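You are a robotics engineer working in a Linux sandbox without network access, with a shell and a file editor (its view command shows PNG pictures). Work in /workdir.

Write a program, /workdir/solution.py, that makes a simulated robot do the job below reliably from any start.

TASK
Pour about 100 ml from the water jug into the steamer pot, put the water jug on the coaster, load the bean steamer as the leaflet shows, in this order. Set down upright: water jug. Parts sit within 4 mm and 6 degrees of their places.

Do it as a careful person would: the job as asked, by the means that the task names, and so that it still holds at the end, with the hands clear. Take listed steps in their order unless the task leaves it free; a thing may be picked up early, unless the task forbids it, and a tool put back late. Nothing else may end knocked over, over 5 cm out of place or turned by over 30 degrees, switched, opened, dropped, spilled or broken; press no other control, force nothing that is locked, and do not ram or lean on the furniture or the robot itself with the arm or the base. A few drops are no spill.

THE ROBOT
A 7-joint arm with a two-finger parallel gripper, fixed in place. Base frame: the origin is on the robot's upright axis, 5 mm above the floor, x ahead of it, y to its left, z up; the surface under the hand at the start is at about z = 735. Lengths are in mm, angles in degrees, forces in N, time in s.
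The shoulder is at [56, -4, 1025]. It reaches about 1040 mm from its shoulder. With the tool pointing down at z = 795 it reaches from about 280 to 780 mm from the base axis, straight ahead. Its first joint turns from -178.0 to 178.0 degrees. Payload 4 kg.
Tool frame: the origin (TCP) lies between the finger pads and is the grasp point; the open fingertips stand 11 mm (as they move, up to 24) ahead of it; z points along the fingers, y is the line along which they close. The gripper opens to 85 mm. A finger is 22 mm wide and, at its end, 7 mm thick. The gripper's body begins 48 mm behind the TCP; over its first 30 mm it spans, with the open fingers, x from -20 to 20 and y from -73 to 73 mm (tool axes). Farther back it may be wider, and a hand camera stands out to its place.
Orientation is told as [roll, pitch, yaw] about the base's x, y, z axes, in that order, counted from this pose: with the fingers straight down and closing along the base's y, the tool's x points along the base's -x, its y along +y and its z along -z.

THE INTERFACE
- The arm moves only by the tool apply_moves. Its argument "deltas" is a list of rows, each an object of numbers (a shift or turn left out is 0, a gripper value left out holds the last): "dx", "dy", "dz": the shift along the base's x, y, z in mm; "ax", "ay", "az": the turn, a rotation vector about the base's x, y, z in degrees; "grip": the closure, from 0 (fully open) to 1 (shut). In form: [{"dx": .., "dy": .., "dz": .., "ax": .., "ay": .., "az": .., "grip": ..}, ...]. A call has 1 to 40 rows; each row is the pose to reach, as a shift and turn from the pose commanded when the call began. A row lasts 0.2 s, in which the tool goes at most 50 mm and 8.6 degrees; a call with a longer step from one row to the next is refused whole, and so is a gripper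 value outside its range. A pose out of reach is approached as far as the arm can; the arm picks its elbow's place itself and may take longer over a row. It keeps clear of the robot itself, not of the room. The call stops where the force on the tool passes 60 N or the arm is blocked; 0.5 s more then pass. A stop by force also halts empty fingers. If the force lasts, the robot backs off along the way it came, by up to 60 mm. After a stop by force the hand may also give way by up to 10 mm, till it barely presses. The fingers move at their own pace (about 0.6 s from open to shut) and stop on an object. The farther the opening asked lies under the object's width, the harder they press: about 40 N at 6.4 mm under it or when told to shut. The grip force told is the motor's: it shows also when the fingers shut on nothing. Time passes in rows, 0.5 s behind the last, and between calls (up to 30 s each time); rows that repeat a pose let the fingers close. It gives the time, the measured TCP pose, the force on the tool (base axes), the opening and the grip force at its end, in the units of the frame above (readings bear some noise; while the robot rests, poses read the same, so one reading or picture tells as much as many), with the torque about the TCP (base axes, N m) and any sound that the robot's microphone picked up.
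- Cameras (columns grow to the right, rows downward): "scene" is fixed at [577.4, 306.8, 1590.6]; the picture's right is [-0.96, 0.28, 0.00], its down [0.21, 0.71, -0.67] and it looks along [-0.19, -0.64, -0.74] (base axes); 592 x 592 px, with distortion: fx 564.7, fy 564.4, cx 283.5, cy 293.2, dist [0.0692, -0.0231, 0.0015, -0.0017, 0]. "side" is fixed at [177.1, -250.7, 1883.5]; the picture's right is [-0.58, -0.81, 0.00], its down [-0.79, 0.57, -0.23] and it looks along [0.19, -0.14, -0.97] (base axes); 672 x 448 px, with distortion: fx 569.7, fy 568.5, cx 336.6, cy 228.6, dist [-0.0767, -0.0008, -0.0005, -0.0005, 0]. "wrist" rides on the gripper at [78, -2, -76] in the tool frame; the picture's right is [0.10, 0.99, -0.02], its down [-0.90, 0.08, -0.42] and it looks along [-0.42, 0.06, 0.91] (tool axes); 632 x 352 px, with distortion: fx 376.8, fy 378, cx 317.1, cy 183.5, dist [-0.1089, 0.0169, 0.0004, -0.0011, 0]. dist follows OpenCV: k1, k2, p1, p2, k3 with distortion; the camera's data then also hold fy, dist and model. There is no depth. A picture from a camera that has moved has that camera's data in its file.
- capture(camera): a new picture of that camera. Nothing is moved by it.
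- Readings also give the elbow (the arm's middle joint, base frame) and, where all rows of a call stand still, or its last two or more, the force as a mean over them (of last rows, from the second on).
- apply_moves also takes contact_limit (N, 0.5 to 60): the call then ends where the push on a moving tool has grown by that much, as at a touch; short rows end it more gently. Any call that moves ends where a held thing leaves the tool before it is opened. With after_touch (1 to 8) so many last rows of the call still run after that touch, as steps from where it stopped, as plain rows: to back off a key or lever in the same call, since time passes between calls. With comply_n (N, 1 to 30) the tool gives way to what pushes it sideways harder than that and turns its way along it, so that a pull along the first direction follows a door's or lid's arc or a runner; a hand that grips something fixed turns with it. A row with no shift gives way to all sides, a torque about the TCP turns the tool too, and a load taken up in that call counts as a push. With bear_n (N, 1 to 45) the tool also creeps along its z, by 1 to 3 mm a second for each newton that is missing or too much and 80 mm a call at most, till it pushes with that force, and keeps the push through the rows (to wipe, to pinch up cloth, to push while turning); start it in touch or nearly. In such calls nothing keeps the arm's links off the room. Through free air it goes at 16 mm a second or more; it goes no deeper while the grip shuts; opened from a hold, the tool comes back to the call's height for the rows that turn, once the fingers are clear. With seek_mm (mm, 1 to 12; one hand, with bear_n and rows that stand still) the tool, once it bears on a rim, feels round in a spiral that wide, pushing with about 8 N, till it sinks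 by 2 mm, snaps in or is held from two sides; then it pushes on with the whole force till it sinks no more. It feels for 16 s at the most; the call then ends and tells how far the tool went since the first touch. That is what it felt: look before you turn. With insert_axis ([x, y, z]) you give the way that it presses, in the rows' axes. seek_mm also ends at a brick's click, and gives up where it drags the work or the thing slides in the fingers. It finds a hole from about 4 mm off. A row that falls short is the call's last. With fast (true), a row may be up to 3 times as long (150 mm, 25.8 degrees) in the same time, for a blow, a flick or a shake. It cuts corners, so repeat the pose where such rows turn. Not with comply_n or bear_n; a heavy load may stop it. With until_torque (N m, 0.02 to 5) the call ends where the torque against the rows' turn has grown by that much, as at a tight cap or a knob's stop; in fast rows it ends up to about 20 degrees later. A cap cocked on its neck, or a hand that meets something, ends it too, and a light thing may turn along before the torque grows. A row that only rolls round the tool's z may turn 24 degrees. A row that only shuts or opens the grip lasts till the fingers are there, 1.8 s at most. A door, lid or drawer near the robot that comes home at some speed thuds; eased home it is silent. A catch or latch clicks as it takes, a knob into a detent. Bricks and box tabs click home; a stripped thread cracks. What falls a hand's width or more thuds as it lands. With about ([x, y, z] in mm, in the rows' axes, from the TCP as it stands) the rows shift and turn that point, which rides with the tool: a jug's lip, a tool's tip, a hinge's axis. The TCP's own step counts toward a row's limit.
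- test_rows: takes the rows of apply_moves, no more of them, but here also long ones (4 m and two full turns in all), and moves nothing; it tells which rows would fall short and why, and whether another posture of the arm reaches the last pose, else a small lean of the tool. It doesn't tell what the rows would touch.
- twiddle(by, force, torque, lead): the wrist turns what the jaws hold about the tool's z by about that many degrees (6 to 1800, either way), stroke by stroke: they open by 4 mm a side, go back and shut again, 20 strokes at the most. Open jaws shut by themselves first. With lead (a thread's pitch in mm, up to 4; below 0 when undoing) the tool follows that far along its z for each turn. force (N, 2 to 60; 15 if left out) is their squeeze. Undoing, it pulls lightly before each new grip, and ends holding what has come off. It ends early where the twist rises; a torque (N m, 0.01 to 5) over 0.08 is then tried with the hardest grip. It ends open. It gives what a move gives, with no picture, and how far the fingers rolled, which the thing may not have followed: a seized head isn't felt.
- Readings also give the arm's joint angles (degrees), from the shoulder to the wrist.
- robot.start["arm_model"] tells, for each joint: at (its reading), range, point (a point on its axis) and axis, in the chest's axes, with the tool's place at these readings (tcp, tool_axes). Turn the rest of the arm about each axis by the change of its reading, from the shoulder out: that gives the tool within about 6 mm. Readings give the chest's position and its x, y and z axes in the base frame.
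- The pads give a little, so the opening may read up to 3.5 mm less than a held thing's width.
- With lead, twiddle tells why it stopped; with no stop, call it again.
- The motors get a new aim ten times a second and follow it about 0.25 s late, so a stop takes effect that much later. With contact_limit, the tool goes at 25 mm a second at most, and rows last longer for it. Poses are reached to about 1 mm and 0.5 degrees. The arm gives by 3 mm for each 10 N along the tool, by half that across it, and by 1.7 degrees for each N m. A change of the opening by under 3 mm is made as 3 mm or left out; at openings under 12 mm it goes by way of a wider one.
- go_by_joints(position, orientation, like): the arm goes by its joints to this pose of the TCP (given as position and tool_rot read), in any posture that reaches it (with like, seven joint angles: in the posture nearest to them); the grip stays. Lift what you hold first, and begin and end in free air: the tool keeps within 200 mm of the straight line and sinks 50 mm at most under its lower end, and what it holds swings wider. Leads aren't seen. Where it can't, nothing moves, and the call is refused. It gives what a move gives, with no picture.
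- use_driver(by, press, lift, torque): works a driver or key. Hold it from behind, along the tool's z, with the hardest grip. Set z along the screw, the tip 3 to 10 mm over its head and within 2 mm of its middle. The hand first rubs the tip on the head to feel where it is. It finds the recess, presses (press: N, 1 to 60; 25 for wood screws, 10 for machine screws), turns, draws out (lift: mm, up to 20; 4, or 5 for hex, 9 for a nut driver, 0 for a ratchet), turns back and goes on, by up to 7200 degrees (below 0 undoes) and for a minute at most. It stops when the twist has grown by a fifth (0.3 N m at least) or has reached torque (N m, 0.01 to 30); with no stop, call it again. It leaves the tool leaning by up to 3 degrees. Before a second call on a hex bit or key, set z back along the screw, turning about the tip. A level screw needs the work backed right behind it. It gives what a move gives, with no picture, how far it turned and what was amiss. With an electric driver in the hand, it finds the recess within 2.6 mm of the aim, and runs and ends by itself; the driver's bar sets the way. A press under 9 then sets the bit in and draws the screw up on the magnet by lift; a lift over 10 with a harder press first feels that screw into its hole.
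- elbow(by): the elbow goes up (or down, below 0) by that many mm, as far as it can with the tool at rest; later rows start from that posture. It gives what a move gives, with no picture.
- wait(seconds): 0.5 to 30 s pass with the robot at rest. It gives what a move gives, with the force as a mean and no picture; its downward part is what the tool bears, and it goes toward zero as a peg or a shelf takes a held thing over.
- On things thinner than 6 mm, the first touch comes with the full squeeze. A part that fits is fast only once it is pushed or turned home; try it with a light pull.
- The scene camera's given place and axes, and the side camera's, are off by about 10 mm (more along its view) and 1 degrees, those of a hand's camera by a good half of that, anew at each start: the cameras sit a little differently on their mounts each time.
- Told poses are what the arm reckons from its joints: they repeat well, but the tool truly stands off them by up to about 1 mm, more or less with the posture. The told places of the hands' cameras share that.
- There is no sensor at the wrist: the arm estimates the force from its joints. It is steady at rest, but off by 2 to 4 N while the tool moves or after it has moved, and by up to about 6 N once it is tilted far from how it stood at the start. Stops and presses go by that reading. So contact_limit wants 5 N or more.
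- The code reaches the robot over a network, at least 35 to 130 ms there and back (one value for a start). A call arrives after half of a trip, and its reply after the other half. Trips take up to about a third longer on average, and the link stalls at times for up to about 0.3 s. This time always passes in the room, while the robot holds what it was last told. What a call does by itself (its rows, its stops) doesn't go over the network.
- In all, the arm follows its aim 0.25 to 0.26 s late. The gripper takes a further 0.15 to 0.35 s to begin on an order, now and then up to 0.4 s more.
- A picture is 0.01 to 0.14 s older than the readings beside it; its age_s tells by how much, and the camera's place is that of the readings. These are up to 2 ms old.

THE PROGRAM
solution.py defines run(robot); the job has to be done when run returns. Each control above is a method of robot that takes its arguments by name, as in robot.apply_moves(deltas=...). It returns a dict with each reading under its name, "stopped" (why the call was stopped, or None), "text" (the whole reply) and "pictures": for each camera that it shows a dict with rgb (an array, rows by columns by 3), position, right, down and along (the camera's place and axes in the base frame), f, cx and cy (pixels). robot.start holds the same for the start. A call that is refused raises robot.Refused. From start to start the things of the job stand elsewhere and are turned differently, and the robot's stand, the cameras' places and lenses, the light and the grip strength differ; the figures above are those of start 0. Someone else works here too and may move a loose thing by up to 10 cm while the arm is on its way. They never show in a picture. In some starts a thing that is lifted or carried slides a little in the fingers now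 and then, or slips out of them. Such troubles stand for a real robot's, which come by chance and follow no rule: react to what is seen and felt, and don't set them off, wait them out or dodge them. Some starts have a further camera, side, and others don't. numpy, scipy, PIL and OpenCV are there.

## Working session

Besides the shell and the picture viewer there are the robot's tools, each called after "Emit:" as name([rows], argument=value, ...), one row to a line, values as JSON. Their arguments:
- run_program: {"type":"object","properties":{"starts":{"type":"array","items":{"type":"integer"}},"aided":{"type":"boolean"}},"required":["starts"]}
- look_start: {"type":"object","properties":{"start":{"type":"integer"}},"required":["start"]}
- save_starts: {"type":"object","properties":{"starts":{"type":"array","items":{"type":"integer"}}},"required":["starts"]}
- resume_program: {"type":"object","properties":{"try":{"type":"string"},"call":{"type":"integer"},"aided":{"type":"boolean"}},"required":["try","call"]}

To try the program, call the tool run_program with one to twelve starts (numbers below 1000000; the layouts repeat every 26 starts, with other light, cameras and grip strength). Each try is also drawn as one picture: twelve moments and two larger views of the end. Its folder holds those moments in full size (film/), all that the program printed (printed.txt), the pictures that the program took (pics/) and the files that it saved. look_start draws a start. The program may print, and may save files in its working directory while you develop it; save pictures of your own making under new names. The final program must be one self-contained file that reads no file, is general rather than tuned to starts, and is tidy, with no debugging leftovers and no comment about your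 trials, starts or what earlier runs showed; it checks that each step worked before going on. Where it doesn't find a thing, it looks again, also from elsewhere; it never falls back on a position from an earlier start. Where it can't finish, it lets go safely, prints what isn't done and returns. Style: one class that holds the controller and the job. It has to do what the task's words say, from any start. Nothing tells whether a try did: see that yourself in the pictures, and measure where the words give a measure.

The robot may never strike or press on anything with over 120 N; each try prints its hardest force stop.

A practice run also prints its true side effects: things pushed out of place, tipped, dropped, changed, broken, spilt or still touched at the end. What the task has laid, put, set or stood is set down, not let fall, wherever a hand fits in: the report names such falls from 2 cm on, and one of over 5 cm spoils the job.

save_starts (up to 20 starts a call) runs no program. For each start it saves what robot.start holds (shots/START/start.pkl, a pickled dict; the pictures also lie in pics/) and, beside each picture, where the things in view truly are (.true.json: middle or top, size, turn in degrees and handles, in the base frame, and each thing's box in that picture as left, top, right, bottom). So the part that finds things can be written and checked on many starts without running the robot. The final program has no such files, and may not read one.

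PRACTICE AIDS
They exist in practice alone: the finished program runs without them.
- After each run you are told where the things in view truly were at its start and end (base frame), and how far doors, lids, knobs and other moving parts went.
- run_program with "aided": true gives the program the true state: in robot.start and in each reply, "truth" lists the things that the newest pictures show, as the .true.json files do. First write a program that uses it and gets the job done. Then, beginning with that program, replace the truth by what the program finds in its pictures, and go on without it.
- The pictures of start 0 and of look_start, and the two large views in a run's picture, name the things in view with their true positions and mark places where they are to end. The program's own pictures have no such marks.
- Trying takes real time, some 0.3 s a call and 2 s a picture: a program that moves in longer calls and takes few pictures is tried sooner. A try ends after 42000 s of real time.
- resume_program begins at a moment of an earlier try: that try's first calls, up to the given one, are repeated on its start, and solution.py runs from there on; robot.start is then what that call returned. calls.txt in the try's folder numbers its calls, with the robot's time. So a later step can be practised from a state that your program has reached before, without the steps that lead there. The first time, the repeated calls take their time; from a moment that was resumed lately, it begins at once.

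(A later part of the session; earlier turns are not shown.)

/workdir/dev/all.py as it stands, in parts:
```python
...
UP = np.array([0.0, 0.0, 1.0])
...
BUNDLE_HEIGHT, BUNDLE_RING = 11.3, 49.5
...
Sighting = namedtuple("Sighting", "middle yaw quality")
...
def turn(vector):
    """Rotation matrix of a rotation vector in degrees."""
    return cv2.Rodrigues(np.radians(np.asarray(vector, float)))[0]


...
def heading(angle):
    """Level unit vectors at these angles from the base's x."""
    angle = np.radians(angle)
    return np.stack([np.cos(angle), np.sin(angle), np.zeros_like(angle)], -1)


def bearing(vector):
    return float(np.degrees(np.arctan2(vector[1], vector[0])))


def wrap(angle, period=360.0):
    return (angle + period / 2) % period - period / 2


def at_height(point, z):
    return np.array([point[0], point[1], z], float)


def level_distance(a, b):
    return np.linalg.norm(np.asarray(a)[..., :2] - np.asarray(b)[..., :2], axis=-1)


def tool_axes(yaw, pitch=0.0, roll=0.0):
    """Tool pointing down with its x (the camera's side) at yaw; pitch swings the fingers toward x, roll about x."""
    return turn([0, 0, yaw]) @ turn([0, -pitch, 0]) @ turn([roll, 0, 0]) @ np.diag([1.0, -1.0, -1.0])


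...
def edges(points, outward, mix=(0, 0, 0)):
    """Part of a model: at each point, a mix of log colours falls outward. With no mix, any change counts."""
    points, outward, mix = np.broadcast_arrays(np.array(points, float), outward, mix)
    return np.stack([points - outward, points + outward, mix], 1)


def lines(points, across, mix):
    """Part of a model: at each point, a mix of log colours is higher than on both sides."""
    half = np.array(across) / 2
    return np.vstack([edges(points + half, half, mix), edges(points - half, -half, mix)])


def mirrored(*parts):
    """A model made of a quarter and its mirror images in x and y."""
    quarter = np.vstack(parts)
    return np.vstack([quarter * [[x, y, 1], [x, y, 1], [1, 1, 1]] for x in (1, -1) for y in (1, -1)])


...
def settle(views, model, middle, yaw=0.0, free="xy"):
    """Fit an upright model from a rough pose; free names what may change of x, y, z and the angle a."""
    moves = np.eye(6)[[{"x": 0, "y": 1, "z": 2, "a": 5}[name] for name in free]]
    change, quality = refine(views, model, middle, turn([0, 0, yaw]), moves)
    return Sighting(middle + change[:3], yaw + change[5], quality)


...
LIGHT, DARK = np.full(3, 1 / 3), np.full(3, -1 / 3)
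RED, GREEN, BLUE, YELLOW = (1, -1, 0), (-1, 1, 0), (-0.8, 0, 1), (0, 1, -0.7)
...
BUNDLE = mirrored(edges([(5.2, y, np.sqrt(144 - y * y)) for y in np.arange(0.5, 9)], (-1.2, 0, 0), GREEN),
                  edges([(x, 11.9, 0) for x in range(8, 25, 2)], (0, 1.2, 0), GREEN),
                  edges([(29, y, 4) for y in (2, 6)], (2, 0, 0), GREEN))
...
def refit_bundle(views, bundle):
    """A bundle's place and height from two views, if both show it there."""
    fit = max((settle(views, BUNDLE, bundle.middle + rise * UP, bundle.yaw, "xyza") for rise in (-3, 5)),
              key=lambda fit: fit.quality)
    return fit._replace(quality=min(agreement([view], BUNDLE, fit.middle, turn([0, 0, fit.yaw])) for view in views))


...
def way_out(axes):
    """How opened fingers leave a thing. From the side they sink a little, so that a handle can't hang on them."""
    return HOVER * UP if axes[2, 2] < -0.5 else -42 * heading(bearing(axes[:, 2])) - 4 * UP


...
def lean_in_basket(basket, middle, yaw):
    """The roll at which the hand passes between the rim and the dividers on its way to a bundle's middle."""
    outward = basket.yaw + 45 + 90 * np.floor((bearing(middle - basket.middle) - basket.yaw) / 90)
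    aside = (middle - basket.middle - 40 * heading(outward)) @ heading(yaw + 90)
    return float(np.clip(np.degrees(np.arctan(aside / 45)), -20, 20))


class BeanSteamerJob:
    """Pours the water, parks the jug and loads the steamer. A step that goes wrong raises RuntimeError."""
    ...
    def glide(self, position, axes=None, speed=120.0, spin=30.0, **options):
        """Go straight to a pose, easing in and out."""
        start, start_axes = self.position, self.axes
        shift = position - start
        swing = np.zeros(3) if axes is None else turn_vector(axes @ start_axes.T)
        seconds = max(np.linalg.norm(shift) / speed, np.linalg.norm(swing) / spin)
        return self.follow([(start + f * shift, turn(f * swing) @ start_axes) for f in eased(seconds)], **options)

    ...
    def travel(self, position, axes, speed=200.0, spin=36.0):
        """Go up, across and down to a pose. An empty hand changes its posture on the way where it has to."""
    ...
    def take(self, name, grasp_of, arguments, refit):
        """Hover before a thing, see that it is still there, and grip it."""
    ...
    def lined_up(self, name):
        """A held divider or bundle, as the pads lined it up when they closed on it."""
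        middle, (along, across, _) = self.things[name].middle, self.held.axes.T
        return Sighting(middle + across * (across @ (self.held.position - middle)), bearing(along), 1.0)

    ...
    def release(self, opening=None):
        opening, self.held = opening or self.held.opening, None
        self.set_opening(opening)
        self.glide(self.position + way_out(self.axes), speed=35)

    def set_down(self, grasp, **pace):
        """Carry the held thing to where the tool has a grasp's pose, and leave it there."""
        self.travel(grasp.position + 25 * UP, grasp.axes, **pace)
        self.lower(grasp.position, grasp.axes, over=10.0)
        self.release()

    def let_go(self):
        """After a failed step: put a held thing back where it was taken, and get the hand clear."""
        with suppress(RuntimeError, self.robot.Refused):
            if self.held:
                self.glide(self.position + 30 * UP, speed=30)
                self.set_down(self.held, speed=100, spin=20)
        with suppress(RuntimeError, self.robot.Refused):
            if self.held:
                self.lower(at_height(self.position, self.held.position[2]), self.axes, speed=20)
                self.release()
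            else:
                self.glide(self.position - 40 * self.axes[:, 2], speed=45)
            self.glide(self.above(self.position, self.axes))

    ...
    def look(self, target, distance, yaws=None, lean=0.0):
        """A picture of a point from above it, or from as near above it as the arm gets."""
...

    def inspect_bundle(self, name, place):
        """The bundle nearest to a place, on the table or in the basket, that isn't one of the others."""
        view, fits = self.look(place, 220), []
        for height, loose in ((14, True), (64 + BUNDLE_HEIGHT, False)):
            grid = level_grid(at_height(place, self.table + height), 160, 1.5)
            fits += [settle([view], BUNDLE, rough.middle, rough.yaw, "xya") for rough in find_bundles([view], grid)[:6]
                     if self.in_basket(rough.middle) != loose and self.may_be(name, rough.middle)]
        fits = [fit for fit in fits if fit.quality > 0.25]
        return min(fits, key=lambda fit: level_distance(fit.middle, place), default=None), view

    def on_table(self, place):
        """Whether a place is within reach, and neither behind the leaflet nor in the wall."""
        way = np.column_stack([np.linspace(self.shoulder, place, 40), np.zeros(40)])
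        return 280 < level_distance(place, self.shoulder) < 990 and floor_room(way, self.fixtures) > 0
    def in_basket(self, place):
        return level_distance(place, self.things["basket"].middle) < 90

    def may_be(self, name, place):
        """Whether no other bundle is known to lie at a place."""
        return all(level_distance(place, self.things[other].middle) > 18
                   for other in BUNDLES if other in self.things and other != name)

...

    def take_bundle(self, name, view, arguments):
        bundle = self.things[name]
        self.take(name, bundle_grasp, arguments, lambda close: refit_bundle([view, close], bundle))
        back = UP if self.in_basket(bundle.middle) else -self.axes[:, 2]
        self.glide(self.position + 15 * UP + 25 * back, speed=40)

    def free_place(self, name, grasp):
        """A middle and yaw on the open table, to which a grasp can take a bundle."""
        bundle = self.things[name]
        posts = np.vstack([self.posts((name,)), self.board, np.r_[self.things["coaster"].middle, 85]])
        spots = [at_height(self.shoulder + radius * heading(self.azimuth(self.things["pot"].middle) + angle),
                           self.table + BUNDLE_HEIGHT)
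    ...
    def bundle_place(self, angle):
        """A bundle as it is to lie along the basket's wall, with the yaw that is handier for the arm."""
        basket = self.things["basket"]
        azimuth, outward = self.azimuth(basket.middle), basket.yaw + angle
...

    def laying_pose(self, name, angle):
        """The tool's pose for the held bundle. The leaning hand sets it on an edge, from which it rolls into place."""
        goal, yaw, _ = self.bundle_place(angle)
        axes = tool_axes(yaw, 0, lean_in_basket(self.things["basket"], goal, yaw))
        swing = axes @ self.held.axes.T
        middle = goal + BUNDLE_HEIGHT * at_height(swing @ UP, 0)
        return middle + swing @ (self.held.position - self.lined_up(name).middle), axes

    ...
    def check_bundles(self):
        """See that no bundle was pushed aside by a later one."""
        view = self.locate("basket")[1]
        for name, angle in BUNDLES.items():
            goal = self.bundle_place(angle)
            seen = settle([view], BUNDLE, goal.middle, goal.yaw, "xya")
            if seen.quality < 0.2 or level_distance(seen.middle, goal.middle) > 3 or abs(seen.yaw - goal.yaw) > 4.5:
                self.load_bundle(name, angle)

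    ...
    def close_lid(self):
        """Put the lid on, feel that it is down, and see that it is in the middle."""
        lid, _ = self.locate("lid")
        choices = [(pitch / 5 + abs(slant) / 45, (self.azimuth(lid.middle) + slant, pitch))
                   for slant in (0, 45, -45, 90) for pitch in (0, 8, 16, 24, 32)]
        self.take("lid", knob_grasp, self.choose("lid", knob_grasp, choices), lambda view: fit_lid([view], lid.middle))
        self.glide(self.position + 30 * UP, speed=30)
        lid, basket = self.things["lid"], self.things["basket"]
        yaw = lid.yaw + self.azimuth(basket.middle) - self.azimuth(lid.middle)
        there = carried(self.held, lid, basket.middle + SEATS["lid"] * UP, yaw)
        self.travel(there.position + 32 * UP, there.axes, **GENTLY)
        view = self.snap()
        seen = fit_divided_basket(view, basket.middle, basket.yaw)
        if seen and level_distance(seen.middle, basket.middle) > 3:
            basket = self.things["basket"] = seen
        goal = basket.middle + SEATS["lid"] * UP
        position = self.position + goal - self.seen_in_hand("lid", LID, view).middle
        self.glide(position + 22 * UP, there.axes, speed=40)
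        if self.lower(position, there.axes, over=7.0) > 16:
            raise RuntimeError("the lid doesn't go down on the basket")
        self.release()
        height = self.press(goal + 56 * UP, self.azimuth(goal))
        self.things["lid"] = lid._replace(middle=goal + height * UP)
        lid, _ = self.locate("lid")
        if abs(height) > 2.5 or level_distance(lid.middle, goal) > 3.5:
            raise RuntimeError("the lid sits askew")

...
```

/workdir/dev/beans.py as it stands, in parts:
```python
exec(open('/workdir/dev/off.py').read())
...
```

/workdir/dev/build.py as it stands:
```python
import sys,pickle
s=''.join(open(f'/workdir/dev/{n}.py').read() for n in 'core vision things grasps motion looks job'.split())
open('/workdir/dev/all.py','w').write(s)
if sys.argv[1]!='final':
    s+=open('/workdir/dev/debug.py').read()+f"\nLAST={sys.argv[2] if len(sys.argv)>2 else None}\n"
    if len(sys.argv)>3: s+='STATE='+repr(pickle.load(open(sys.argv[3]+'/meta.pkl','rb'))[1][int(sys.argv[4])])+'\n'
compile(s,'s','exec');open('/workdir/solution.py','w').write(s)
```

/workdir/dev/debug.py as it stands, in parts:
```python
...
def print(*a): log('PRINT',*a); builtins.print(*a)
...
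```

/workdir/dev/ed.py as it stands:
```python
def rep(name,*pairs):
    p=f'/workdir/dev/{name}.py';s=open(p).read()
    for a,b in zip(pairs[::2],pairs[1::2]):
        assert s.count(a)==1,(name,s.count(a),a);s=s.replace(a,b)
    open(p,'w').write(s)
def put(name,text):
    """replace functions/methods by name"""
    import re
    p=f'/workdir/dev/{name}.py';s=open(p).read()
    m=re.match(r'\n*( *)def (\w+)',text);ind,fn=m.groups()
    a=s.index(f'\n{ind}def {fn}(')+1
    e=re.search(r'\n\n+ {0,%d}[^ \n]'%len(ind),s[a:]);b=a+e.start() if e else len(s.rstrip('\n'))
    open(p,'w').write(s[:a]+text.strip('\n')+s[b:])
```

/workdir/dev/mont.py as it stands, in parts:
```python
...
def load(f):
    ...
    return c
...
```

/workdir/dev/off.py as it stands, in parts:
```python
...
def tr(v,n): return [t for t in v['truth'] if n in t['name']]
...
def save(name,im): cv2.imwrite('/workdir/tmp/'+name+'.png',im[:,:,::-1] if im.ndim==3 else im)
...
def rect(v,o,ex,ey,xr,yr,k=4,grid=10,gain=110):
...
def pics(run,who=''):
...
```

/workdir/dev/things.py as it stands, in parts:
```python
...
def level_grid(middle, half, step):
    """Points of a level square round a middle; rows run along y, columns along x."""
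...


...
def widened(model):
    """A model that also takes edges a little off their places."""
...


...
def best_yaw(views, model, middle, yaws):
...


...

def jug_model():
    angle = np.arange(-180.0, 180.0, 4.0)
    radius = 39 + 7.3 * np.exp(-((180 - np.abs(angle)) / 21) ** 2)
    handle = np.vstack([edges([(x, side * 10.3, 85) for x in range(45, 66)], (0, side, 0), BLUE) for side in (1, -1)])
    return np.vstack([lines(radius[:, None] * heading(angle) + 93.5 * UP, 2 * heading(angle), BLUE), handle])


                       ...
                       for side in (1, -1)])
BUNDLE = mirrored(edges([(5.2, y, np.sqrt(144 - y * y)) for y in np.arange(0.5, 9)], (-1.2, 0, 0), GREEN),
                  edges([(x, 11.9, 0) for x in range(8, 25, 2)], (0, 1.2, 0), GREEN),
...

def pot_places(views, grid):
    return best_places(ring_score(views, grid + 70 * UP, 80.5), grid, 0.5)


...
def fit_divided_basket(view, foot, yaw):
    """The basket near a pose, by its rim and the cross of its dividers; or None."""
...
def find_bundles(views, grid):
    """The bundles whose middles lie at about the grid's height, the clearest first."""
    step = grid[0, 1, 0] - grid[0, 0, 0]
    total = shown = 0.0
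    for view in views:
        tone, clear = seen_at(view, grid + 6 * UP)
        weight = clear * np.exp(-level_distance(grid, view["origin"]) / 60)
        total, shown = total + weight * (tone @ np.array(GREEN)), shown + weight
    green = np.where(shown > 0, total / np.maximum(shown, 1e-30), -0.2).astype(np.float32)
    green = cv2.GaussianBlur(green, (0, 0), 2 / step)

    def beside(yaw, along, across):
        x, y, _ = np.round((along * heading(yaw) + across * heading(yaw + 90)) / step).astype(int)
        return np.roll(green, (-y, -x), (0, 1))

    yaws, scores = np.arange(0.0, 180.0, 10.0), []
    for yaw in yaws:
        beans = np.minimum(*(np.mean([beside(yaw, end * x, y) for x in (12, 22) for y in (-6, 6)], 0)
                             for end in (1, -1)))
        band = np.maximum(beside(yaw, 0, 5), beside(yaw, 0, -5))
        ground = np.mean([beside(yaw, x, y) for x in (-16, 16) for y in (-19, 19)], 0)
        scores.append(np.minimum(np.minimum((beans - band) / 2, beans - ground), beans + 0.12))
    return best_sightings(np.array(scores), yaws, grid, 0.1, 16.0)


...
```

```bash
cd /workdir; python3 dev/beans.py '017*'; dev/lg 017_start56 'lower|INHAND' | grep '^ =' | tr '\n' ' '; echo; awk '/===== 12/,0' runs/016_start55/log.txt | tail -n +14 | dev/f 140
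```

```text
017_start56 push 1,0 err 0.2,0.0 1deg | push 0,1 err 0.6,0.9 0deg | push -1,-0 err 1.5,0.5 0deg | push -1,-0 err 3.3,-0.3 1deg
 = INHAND first bundle [ 0.5 -0.9 -0.1] tilt 11  = lower 3.90   = INHAND second bundle [-0.4 -1.1 -0.6] tilt 12  = lower 3.22   = INHAND third bundle [ 0.7 1.2 -0.5] tilt 15  = lower 5.46   = INHAND fourth bundle [ 0.2 -0. -0.8] tilt 15  = lower 4.05  
#506 take/set_opening t 888.2 [596.5, 318.4, 802.2] [-0.2, 0.1, -149.6] F [0.3, 0.6, 2.0] w 35.7 24.1 
 = take lid None <[595.8 318.8 743.7] 0.0 q0.69>err [-0.2 -0.2 -0.3] 4.0 tilt 0
#507 close_lid/glide t 890.2 [596.2, 319.0, 832.0] [0.0, 0.1, -149.5] F [-0.5, -0.3, -3.9] w 35.7 23.8 
#508 travel/glide t 893.0 [596.7, 318.7, 959.1] [0.0, 0.0, -149.5] F [-0.3, 0.0, -2.6] w 35.7 23.8 
#509 travel/sweep t 898.1 [587.3, -85.0, 958.5] [-0.3, 0.1, 170.6] F [0.0, 0.3, -3.4] w 35.7 23.5 
#510 travel/glide t 899.1 [588.3, -86.5, 946.2] [-0.3, 0.1, 170.6] F [0.1, -0.7, -2.3] w 35.7 23.9 
#511 PIC85 close_lid/snap
 = INHAND lid [-0.2 0.4 -0. ] tilt 0
 = close_lid fit_divided_basket <[587.4 -84.7 803.7] 163.8 q0.27> 
 = seen_in_hand lid <[588.3 -86.4 888.6] -36.2 q0.65> 
#512 close_lid/glide t 900.8 [587.5, -84.2, 935.5] [-0.3, 0.1, 170.6] F [0.0, -0.6, -2.0] w 35.7 23.2 
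#513 feel/glide t 904.5 [588.1, -84.7, 914.2] [0.0, 0.1, 170.6] F [-0.6, 0.0, -3.4] w 35.7 23.1 STOP touch r16
 = lower 0.89 
#514 release/set_opening t 905.7 [587.6, -85.3, 914.7] [0.1, 0.1, 170.6] F [-1.5, 0.3, -0.8] w 55.6 0.1 
#515 release/glide t 908.4 [587.4, -85.2, 974.3] [0.0, 0.1, 170.6] F [0.1, 0.2, -0.8] w 55.6 0.1 
#516 press/glide t 909.4 [588.4, -85.0, 967.8] [0.0, 0.1, 170.6] F [0.2, -0.9, -0.8] w 55.6 0.1 
#517 press/set_opening t 910.9 [588.3, -85.0, 967.9] [0.0, 0.1, 170.6] F [0.2, -0.8, -0.8] w 0.0 17.9 
#518 feel/glide t 914.7 [587.7, -84.7, 937.6] [0.2, 0.0, 170.9] F [-0.5, -1.1, 0.8] w 0.0 18.6 STOP touch r16
 = lower 2.28 
#519 press/glide t 916.0 [587.8, -85.4, 967.8] [-0.2, -0.3, 170.9] F [-1.1, -0.4, -1.1] w 0.0 18.0 
 = press 2.28 
#520 travel/sweep t 917.8 [542.1, -77.2, 1044.0] [0.2, 23.6, 170.9] F [0.3, -0.2, -0.5] w 0.0 18.4 
#521 picture_from/set_opening t 919.5 [542.4, -77.1, 1043.7] [0.3, 23.6, 171.0] F [1.6, -1.1, -0.5] w 85.3 0.1 
#522 PIC86 close_lid/locate/inspect_round/look/picture_from/snap
 = inspect_round lid (<[588.3 -85.1 858. ] 0.0 q0.67>, view) err [ 0.3 -0.1 1. ] -42.0 tilt 0
PRINT The water is poured, the jug is on the coaster and the steamer is loaded.
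```

```bash
cd /workdir; for r in runs/01[256]*; do echo -n "$(basename $r) "; grep '= press' $r/log.txt | awk '{printf "%s ", $3}'; echo -n " | basket lower: "; awk '/===== 4/,/===== 5/' $r/log.txt | grep '= lower' | tail -1 | awk '{printf "%s ", $3}'; echo -n " lid lower: "; awk '/===== 12/,0' $r/log.txt | grep '= lower' | head -1 | awk '{print $3}'; echo; done | grep -v '^$'; python3 - <<'E'
import pickle
M=pickle.load(open('/workdir/runs/016_start55/meta.pkl','rb'))[0]
for m in M[-5:]:
    print(m['who'][:30],[(t['name'][8:],t['centre'],t['yaw'],t['tilt']) for t in m['truth'] if t['name'][8:] in('pot','basket','lid')])
E
```

```text
012_start15 -1.46 -1.36 -1.46 -1.46  | basket lower: 0.31  lid lower: 1.20
012_start26 -0.64 -0.54 -0.44 -0.64  | basket lower: 0.50  lid lower: 0.20
012_start27 -0.91 -1.01 -1.01 -1.11  | basket lower: 0.10  lid lower: 4.90
012_start28  | basket lower:  lid lower: 
012_start30 1.00 0.90 0.90 0.50  | basket lower: 0.72  lid lower: 0.80
012_start31 -0.01 -0.01 0.09 0.29  | basket lower: 0.64  lid lower: 0.80
012_start32 0.18 0.18 0.08 -0.12  | basket lower: -0.02  lid lower: 1.20
012_start34  | basket lower:  lid lower: 
012_start35 0.71 0.91 0.81 0.71  | basket lower: 0.55  lid lower: 0.40
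012_start36 -0.19 0.11 0.11 0.01  | basket lower: 0.51  lid lower: 0.90
015_start28 0.08 -0.12 -0.02 -0.02 1.58  | basket lower: -0.00  lid lower: 4.23
015_start29 0.19 -0.11 0.19 0.29 1.79  | basket lower: 0.51  lid lower: 1.32
015_start33 0.62 0.42 0.62 0.52 2.12  | basket lower: 0.09  lid lower: 2.25
015_start34  | basket lower:  lid lower: 
015_start37  | basket lower:  lid lower: 
015_start39 0.68 0.68 0.78 0.28 2.28  | basket lower: 0.36  lid lower: 2.13
015_start40 -0.30 -0.20 -0.10 -0.10 1.50  | basket lower: 0.09  lid lower: 1.56
015_start53 0.04 -0.06 0.04 -0.16 1.64  | basket lower: 0.62  lid lower: 2.45
015_start58  | basket lower:  lid lower: 
015_start62 0.74 0.84 0.54 0.64 2.34  | basket lower: 0.47  lid lower: 1.80
016_start34 0.14 0.24 0.34 0.24 2.04  | basket lower: 0.24  lid lower: 5.68
016_start37 0.84 0.54 0.84 0.44 2.44  | basket lower: -0.44  lid lower: 1.32
016_start55 1.08 0.88 0.88 0.68 2.28  | basket lower: 0.16  lid lower: 0.89
016_start56 0.56 0.36 0.36 0.26 2.06  | basket lower: 0.50  lid lower: 1.25
016_start58 0.09 -0.01 -0.21 -0.01 1.89  | basket lower: 0.23  lid lower: 1.79
016_start62 0.89 0.99 1.09 0.89  | basket lower: 0.47  lid lower: 
check_bundles/locate/inspect_b [('pot', [587.0, -84.0, 779.0], -106.0, 0), ('basket', [588.0, -85.0, 834.0], -106.0, 0), ('lid', [596.0, 319.0, 773.0], -94.0, 0)]
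close_lid/locate/inspect_round [('pot', [587.0, -84.0, 779.0], -106.0, 0), ('basket', [588.0, -85.0, 834.0], -106.0, 0), ('lid', [596.0, 319.0, 773.0], -94.0, 0)]
close_lid/take/snap [('pot', [587.0, -84.0, 779.0], -106.0, 0), ('basket', [588.0, -85.0, 834.0], -106.0, 0), ('lid', [596.0, 319.0, 773.0], -94.0, 0)]
close_lid/snap [('pot', [587.0, -84.0, 779.0], -106.0, 0), ('basket', [588.0, -85.0, 834.0], -106.0, 0), ('lid', [588.0, -86.0, 917.0], -134.0, 0)]
close_lid/locate/inspect_round [('pot', [588.0, -85.0, 779.0], -106.0, 0), ('basket', [587.0, -86.0, 834.0], -103.0, 0), ('lid', [588.0, -85.0, 886.0], -138.0, 0)]
```

```bash
cd /workdir; cat > tmp/t.py <<'E'
exec(open('/workdir/dev/off.py').read())
def greened(v):
    t=v['tone'].copy(); t[...,0]=np.maximum(t[...,0],t[...,2]); return {**v,'tone':t}
import collections
E=collections.defaultdict(list); rng=np.random.default_rng(0)
for run in sorted(glob.glob('runs/01[56]*')):
    for v in pics(run[5:],'load_bundle/locate/inspect_bundle|check_bundles/locate/inspect_basket'):
        kind='chk' if 'check' in v['name'] and len(tr(v,'basket')) and level_distance(v['origin'],tr(v,'basket')[0]['centre'])<15 else 'top'
        T=tr(v,'bundle') if kind=='chk' else sorted(tr(v,'bundle'),key=lambda t:level_distance(t['centre'],v['origin']))[:1]
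        for t in T:
            c=np.array(t['centre']); inb=c[2]>v['table']+50
            o=heading(bearing(c-v['things']['basket'].middle)) if inb else heading(t['yaw']+90)
            start=at_height(c+rng.normal(size=3),v['table']+(75.3 if inb else 14)); y=t['yaw']+rng.normal()*2
            for k,w in (('old',v),('new',greened(v))):
                f=settle([w],BUNDLE,start,y,'xya'); d=f.middle-c
                E[kind,bool(inb),k].append([d@o,np.cross(o,d)[2],f.yaw-t['yaw'],f.quality])
for k,e in sorted(E.items()):
    e=np.array(e); print(k,len(e),'mean',e.mean(0),'sd',e.std(0),'max',np.abs(e[:,:3]).max(0),'minq',e[:,3].min().round(2))
E
python3 tmp/t.py
```

```text
('chk', True, 'new') 48 mean [-0.49 -0.03  0.32  0.53] sd [0.91 0.63 1.2  0.04] max [2.78 1.4  2.66] minq 0.44
('chk', True, 'old') 48 mean [-0.48 -0.03  0.34  0.53] sd [0.91 0.63 1.19 0.04] max [2.78 1.4  2.66] minq 0.44
('top', False, 'new') 72 mean [-0.08 -0.01  0.12  0.65] sd [0.59 0.69 0.36 0.03] max [1.15 1.76 0.84] minq 0.57
('top', False, 'old') 72 mean [-0.08 -0.01  0.12  0.65] sd [0.59 0.69 0.36 0.03] max [1.15 1.76 0.84] minq 0.56
('top', True, 'new') 86 mean [-0.39 -0.01 -0.02  0.52] sd [0.84 0.61 1.5  0.04] max [3.97 1.3  7.41] minq 0.42
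('top', True, 'old') 86 mean [-0.39 -0.01  0.06  0.52] sd [0.8  0.61 1.56 0.04] max [2.9  1.31 7.59] minq 0.42
```

```bash
cd /workdir; cat > tmp/inb.py <<'E'
exec(open('/workdir/dev/off.py').read())
C=[]
for run in sorted(glob.glob('runs/01[56]*')):
    for v in pics(run[5:],'load_bundle/locate/inspect_bundle|check_bundles/locate/inspect_basket'):
        kind='chk' if 'check' in v['name'] and len(tr(v,'basket')) and level_distance(v['origin'],tr(v,'basket')[0]['centre'])<15 else 'top'
        T=tr(v,'bundle') if kind=='chk' else sorted(tr(v,'bundle'),key=lambda t:level_distance(t['centre'],v['origin']))[:1]
        for t in T:
            c=np.array(t['centre'])
            if c[2]>v['table']+50: C.append((run[5:],kind,v,c,t['yaw']))
def evalu(fit,label=''):
    rng=np.random.default_rng(0); E=[]
    for run,kind,v,c,yaw in C:
        o=heading(bearing(c-v['things']['basket'].middle))
        f=fit(v,at_height(c+rng.normal(size=3),v['table']+75.3),yaw+rng.normal()*2); d=f.middle-c
        E.append([d@o,np.cross(o,d)[2],f.yaw-yaw,f.quality])
    E=np.array(E)
    for k in ('chk','top'):
        e=E[[c[1]==k for c in C]]; print(label,k,'mean',e.mean(0),'sd',e.std(0),'max',np.abs(e[:,:3]).max(0),'minq',e[:,3].min().round(2))
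    return E
E
cat > tmp/t.py <<'E'
exec(open('/workdir/tmp/inb.py').read())
E=evalu(lambda v,m,y:settle([v],BUNDLE,m,y,'xya'))
rows=[]
for i in np.argsort(-np.abs(E[:,2])-np.abs(E[:,0]))[:8]:
    run,kind,v,c,yaw=C[i]; print(run,v['i'],kind,E[i])
    a=rect(v,c,heading(yaw),heading(yaw+90),(-40,40),(-25,25),4,0,120)
    g=v['tone']@np.array([-1,1,0.]); w={**v,'rgb':np.repeat(np.clip(128+250*g,0,255).astype(np.uint8)[...,None],3,2)}
    b=rect(w,c,heading(yaw),heading(yaw+90),(-40,40),(-25,25),4,0,140)
    for im in (a,b): im[[100-48,100+48],::6]=(255,255,0)
    rows.append(np.hstack([a,b]))
save('a',np.vstack([np.hstack(rows[i:i+2]) for i in range(0,8,2)]))
E
python3 tmp/t.py
```

```text
 chk mean [-0.49 -0.03  0.32  0.53] sd [0.9  0.63 1.23 0.04] max [2.78 1.44 3.06] minq 0.44
 top mean [-0.33 -0.    0.04  0.52] sd [0.69 0.61 1.31 0.04] max [1.67 1.35 3.46] minq 0.44
015_start62 80 chk [-1.84  0.52  3.06  0.5 ]
015_start28 70 chk [-2.78 -0.16  1.78  0.49]
016_start56 83 chk [-2.03  0.52 -2.33  0.5 ]
016_start56 69 top [-0.9   0.85 -3.24  0.48]
016_start34 84 top [-1.12 -0.39  2.81  0.55]
016_start34 81 top [-1.18 -0.17  2.38  0.56]
016_start34 86 top [-1.38 -0.56  2.14  0.56]
016_start37 62 top [-0.03  0.44 -3.46  0.46]
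```

View /workdir/tmp/a.png

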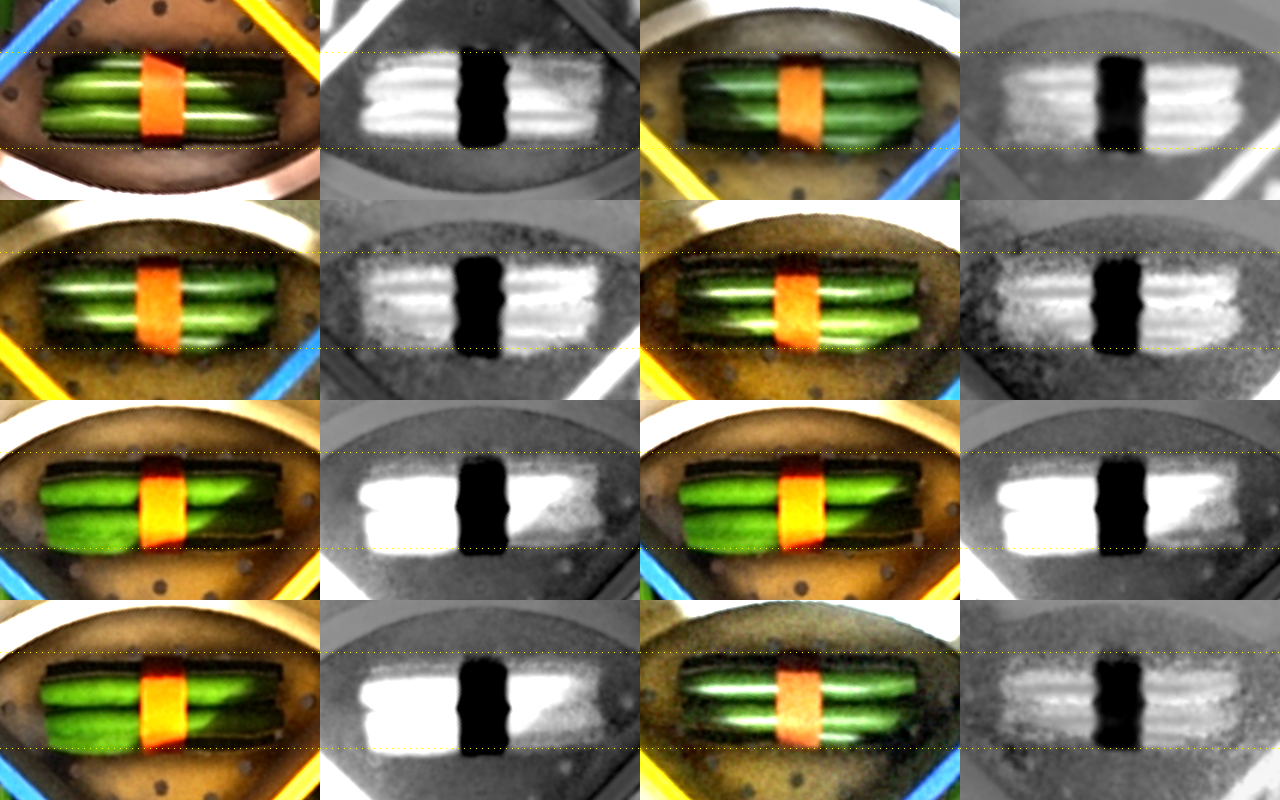

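```bash
cd /workdir; cat > tmp/t.py <<'E'
exec(open('/workdir/tmp/inb.py').read())
band=edges([(5.2, y, np.sqrt(144 - y * y)) for y in np.arange(0.5, 9)], (-1.2, 0, 0), GREEN)
ends=edges([(29, y, 4) for y in (2, 6)], (2, 0, 0), GREEN)
side=lambda m,y=11.9:edges([(x, y, 0) for x in range(8, 25, 2)], (0, 1.2, 0), m)
bend=edges([(x,12.3,0) for x in (0.5,1.5,2.5,3.5)],(0,1.2,0),RED)
groove=lines([(x,0,7) for x in range(9,26,4)],(0,2,0),DARK)
for n,m in dict(dark=mirrored(band,ends,side((-1,.5,0))),dark7=mirrored(band,ends,side((-1,.7,0))),bend=mirrored(band,ends,side((-1,.6,0)),bend),groove=mirrored(band,ends,side(GREEN),groove),all=mirrored(band,ends,side((-1,.6,0)),bend,groove)).items():
    evalu(lambda v,c,y:settle([v],m,c,y,'xya'),n)
E
python3 tmp/t.py
```

```text
dark chk mean [-0.17 -0.04  0.29  0.57] sd [0.7  0.63 1.26 0.03] max [1.74 1.44 3.17] minq 0.5
dark top mean [-0.44 -0.01  0.01  0.59] sd [0.74 0.61 1.44 0.03] max [2.09 1.37 3.33] minq 0.54
dark7 chk mean [-0.18 -0.04  0.27  0.56] sd [0.7  0.63 1.1  0.03] max [1.79 1.44 2.64] minq 0.49
dark7 top mean [-0.4  -0.    0.09  0.58] sd [0.7  0.61 1.18 0.03] max [1.84 1.36 2.69] minq 0.51
bend chk mean [-0.21 -0.04  0.21  0.57] sd [0.67 0.63 1.1  0.03] max [1.74 1.44 2.23] minq 0.51
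bend top mean [-0.45  0.    0.05  0.57] sd [0.7  0.61 1.33 0.03] max [1.98 1.39 3.15] minq 0.5
groove chk mean [ 0.2  -0.08  0.16  0.51] sd [0.96 0.67 0.64 0.04] max [2.08 1.37 1.41] minq 0.41
groove top mean [-0.5   0.01  0.23  0.52] sd [0.78 0.62 0.73 0.04] max [2.48 1.37 2.61] minq 0.39
all chk mean [ 0.17 -0.09  0.11  0.54] sd [0.88 0.64 0.65 0.04] max [1.99 1.26 1.52] minq 0.45
all top mean [-0.53  0.01  0.23  0.55] sd [0.76 0.6  0.8  0.04] max [2.44 1.38 2.57] minq 0.42
```

```bash
cd /workdir; cat > tmp/t.py <<'E'
exec(open('/workdir/tmp/inb.py').read())
P=[]
for run in sorted(glob.glob('runs/01[56]*')):
    V=pics(run[5:],'inspect_bundle|take_bundle')
    for a,b in zip(V,V[1:]):
        if b['i']==a['i']+1 and b['opening']<80 and a['opening']>80:
            t=min(tr(a,'bundle'),key=lambda t:level_distance(t['centre'],b['pose'][0]+75*b['pose'][1][:,2]))
            if t['centre'][2]<a['table']+50: P.append((a,b,np.array(t['centre']),t['yaw']))
band=edges([(5.2, y, np.sqrt(144 - y * y)) for y in np.arange(0.5, 9)], (-1.2, 0, 0), GREEN)
ends=edges([(29, y, 4) for y in (2, 6)], (2, 0, 0), GREEN)
side=lambda m,y=11.9:edges([(x, y, 0) for x in range(8, 25, 2)], (0, 1.2, 0), m)
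groove=lambda z:lines([(x,0,z) for x in (13,17,21,25)],(0,2,0),DARK)
for n,m in dict(old=BUNDLE,g7=mirrored(band,ends,side((-1,.75,0)),groove(7)),g85=mirrored(band,ends,side((-1,.75,0)),groove(8.5))).items():
    evalu(lambda v,c,y:settle([v],m,c,y,'xya'),n); BUNDLE=m; e=[]
    for a,b,c,y in P:
        f=refit_bundle([a,b],settle([a],m,at_height(c+1,a['table']+14),y+2,'xya')); e.append([*(turn([0,0,-y])@(f.middle-c)),f.yaw-y,f.quality])
    e=np.array(e); print(n,'table',len(e),e.mean(0),e.std(0),np.abs(e).max(0),e[:,4].min().round(2))
E
timeout 550 python3 tmp/t.py
```

```text
old chk mean [-0.49 -0.03  0.32  0.53] sd [0.9  0.63 1.23 0.04] max [2.78 1.44 3.06] minq 0.44
old top mean [-0.33 -0.    0.04  0.52] sd [0.69 0.61 1.31 0.04] max [1.67 1.35 3.46] minq 0.44
old table 73 [ 0.03 -0.06 -0.41  0.    0.6 ] [0.68 0.56 0.83 0.38 0.05] [1.82 1.3  2.62 0.92 0.7 ] 0.4
g7 chk mean [ 0.18 -0.06  0.1   0.53] sd [0.88 0.67 0.64 0.04] max [2.06 1.44 1.6 ] minq 0.43
g7 top mean [-0.52  0.    0.24  0.55] sd [0.76 0.6  0.76 0.03] max [2.41 1.37 2.29] minq 0.44
g7 table 73 [ 0.    0.25 -0.48 -0.01  0.58] [0.71 0.72 1.27 0.67 0.05] [1.77 1.82 5.78 2.06 0.66] 0.41
g85 chk mean [-0.06 -0.08  0.17  0.53] sd [0.88 0.66 0.63 0.03] max [1.77 1.31 1.53] minq 0.44
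g85 top mean [-0.5  -0.01  0.27  0.55] sd [0.76 0.6  0.77 0.03] max [2.37 1.32 2.72] minq 0.44
g85 table 73 [-0.01  0.24 -0.48 -0.09  0.57] [0.7  0.75 1.09 0.71 0.05] [1.78 1.81 4.91 1.98 0.66] 0.4
```

```bash
cd /workdir; cat > tmp/e.py <<'E'
exec(open('/workdir/dev/ed.py').read())
s=open('/workdir/dev/things.py').read()
a=s.index('BUNDLE = mirrored('); b=s.index('\n\ndef pot_places')
rep('things',s[a:b],'''BUNDLE = bundle_model(GREEN)
SHADED_BUNDLE = np.vstack([bundle_model((-1, 0.7, 0)),
                           mirrored(lines([(x, 0, 8.5) for x in (15, 20, 25)], (0, 2, 0), DARK))])
''','''def jug_model():''','''def bundle_model(side_mix):
    """The band, sides and ends of a bundle, about its middle."""
    return mirrored(edges([(5.2, y, np.sqrt(144 - y * y)) for y in np.arange(0.5, 9)], (-1.2, 0, 0), GREEN),
                    edges([(x, 11.9, 0) for x in range(8, 25, 2)], (0, 1.2, 0), side_mix),
                    edges([(29, y, 4) for y in (2, 6)], (2, 0, 0), GREEN))


def jug_model():''','''        total, shown = total + weight * (tone @ np.array(GREEN)), shown + weight
''','''        total, shown = total + weight * (tone[..., 1] - tone[..., ::2].max(-1)), shown + weight
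''')
put('looks','''
    def inspect_bundle(self, name, place):
        """The clearest bundle near a place, on the table or in the basket, that isn't one of the others."""
        view, fits = self.look(place, 220), []
        for height, model, loose in ((14, BUNDLE, True), (64 + BUNDLE_HEIGHT, SHADED_BUNDLE, False)):
            middle = at_height(place, self.table + height)
            starts = find_bundles([view], level_grid(middle, 160, 1.5))[:6]
            starts.append(Sighting(middle, best_yaw([view], widened(model), middle, range(0, 180, 4)), 0.0))
            fits += [settle([view], model, start.middle, start.yaw, "xya") for start in starts
                     if self.in_basket(start.middle) != loose]
        fits = [fit for fit in fits if fit.quality > 0.34 and self.may_be(name, fit.middle)]
        return max(fits, key=lambda fit: fit.quality - level_distance(fit.middle, place) / 300, default=None), view
''')
put('job','''
    def take_bundle(self, name, view, arguments):
        """Grip a bundle and lift it clear. In the basket, the dividers hide too much of it for a closer fit."""
        bundle = self.things[name]
        if self.in_basket(bundle.middle):
            self.take(name, bundle_grasp, arguments, partial(confirmed, model=SHADED_BUNDLE, thing=bundle))
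            self.glide(self.position + 40 * UP, speed=40)
        else:
            self.take(name, bundle_grasp, arguments, lambda close: refit_bundle([view, close], bundle))
            self.glide(self.position + 15 * UP - 25 * self.axes[:, 2], speed=40)
''')
put('job','''
    def laying_pose(self, name, angle):
        """The tool's pose that has the held bundle in its place."""
        goal, yaw, _ = self.bundle_place(angle)
        axes = tool_axes(yaw, 0, lean_in_basket(self.things["basket"], goal, yaw))
        return goal + axes @ self.held.axes.T @ (self.held.position - self.lined_up(name).middle), axes
''')
rep('job','''            seen = settle([view], BUNDLE, goal.middle''','''            seen = settle([view], SHADED_BUNDLE, goal.middle''','goal + 56 * UP','goal + 58 * UP')
E
python3 tmp/e.py; cat > tmp/t.py <<'E'
exec(open('/workdir/tmp/inb.py').read())
E=[];B=[]
for run,kind,v,c,yaw in C:
    t=tr(v,'basket')[0]; bc=np.array(t['centre']); F=turn([0,0,-bearing(c-bc)])
    if 'b' not in v: v['b']=fit_divided_basket(v,*v['things']['basket'][:2])
    b=v['b']; f=settle([v],SHADED_BUNDLE,at_height(c+1,v['table']+75.3),yaw+1,'xya')
    E.append([*(F@(f.middle-b.middle-c+bc))[:2],*(F@(b.middle-bc))[:2],wrap(b.yaw-t['yaw'],90),f.yaw-yaw])
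E=np.array(E)
for k in ('chk','top'):
    e=E[[c[1]==k for c in C]]; print(k,'mean',e.mean(0),'sd',e.std(0),'max',np.abs(e).max(0))
# the whole inspect_bundle
j=BeanSteamerJob.__new__(BeanSteamerJob)
for v in pics('016*62','inspect_bundle')[-9:]:
    j.table=v['table']; j.things=v['things']; j.look=lambda *a:v; p=at_height(v['origin'],0)
    print(v['i'],j.inspect_bundle('third bundle',p)[0])
E
timeout 550 python3 tmp/t.py
```

```text
chk mean [-0.08 -0.06  0.   -0.    0.15  0.18] sd [0.69 0.41 0.73 0.73 0.35 0.71] max [1.48 1.07 1.63 1.63 0.93 2.06]
top mean [-0.37 -0.02 -0.14  0.02  0.1   0.23] sd [0.72 0.45 0.67 0.76 0.48 0.71] max [1.88 1.07 2.04 2.02 1.22 1.96]
54 None
56 None
59 Sighting(middle=array([552.75,  16.45, 752.51]), yaw=np.float64(5.285834284257698), quality=np.float64(0.6098932791363205))
60 Sighting(middle=array([553.94,  18.22, 752.51]), yaw=np.float64(5.705827669883961), quality=np.float64(0.6670542137506297))
63 Sighting(middle=array([573.81, 199.84, 813.81]), yaw=np.float64(36.854979988079776), quality=np.float64(0.530924562109515))
64 Sighting(middle=array([573.64, 199.7 , 813.81]), yaw=np.float64(36.347102034626275), quality=np.float64(0.5108401387461801))
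66 Sighting(middle=array([573.9 , 199.07, 813.81]), yaw=np.float64(36.89897102209612), quality=np.float64(0.5123774123253815))
68 Sighting(middle=array([573.26, 198.23, 813.81]), yaw=np.float64(37.473497377943616), quality=np.float64(0.49865507653516583))
70 Sighting(middle=array([573.17, 198.15, 813.81]), yaw=np.float64(37.327257430354194), quality=np.float64(0.5110566413749094))
```

```bash
cd /workdir; cat > tmp/e.py <<'E'
exec(open('/workdir/dev/ed.py').read())
rep('motion','''                self.glide(self.position - 40 * self.axes[:, 2], speed=45)
''','''                self.glide(self.position + way_out(self.axes), speed=35)
''','''        self.travel(grasp.position + 25 * UP, grasp.axes, **pace)
''','''        self.travel(grasp.position + 40 * UP, grasp.axes, **pace)
''')
E
python3 tmp/e.py; python3 dev/build.py dev
```

```text
(no output)
```

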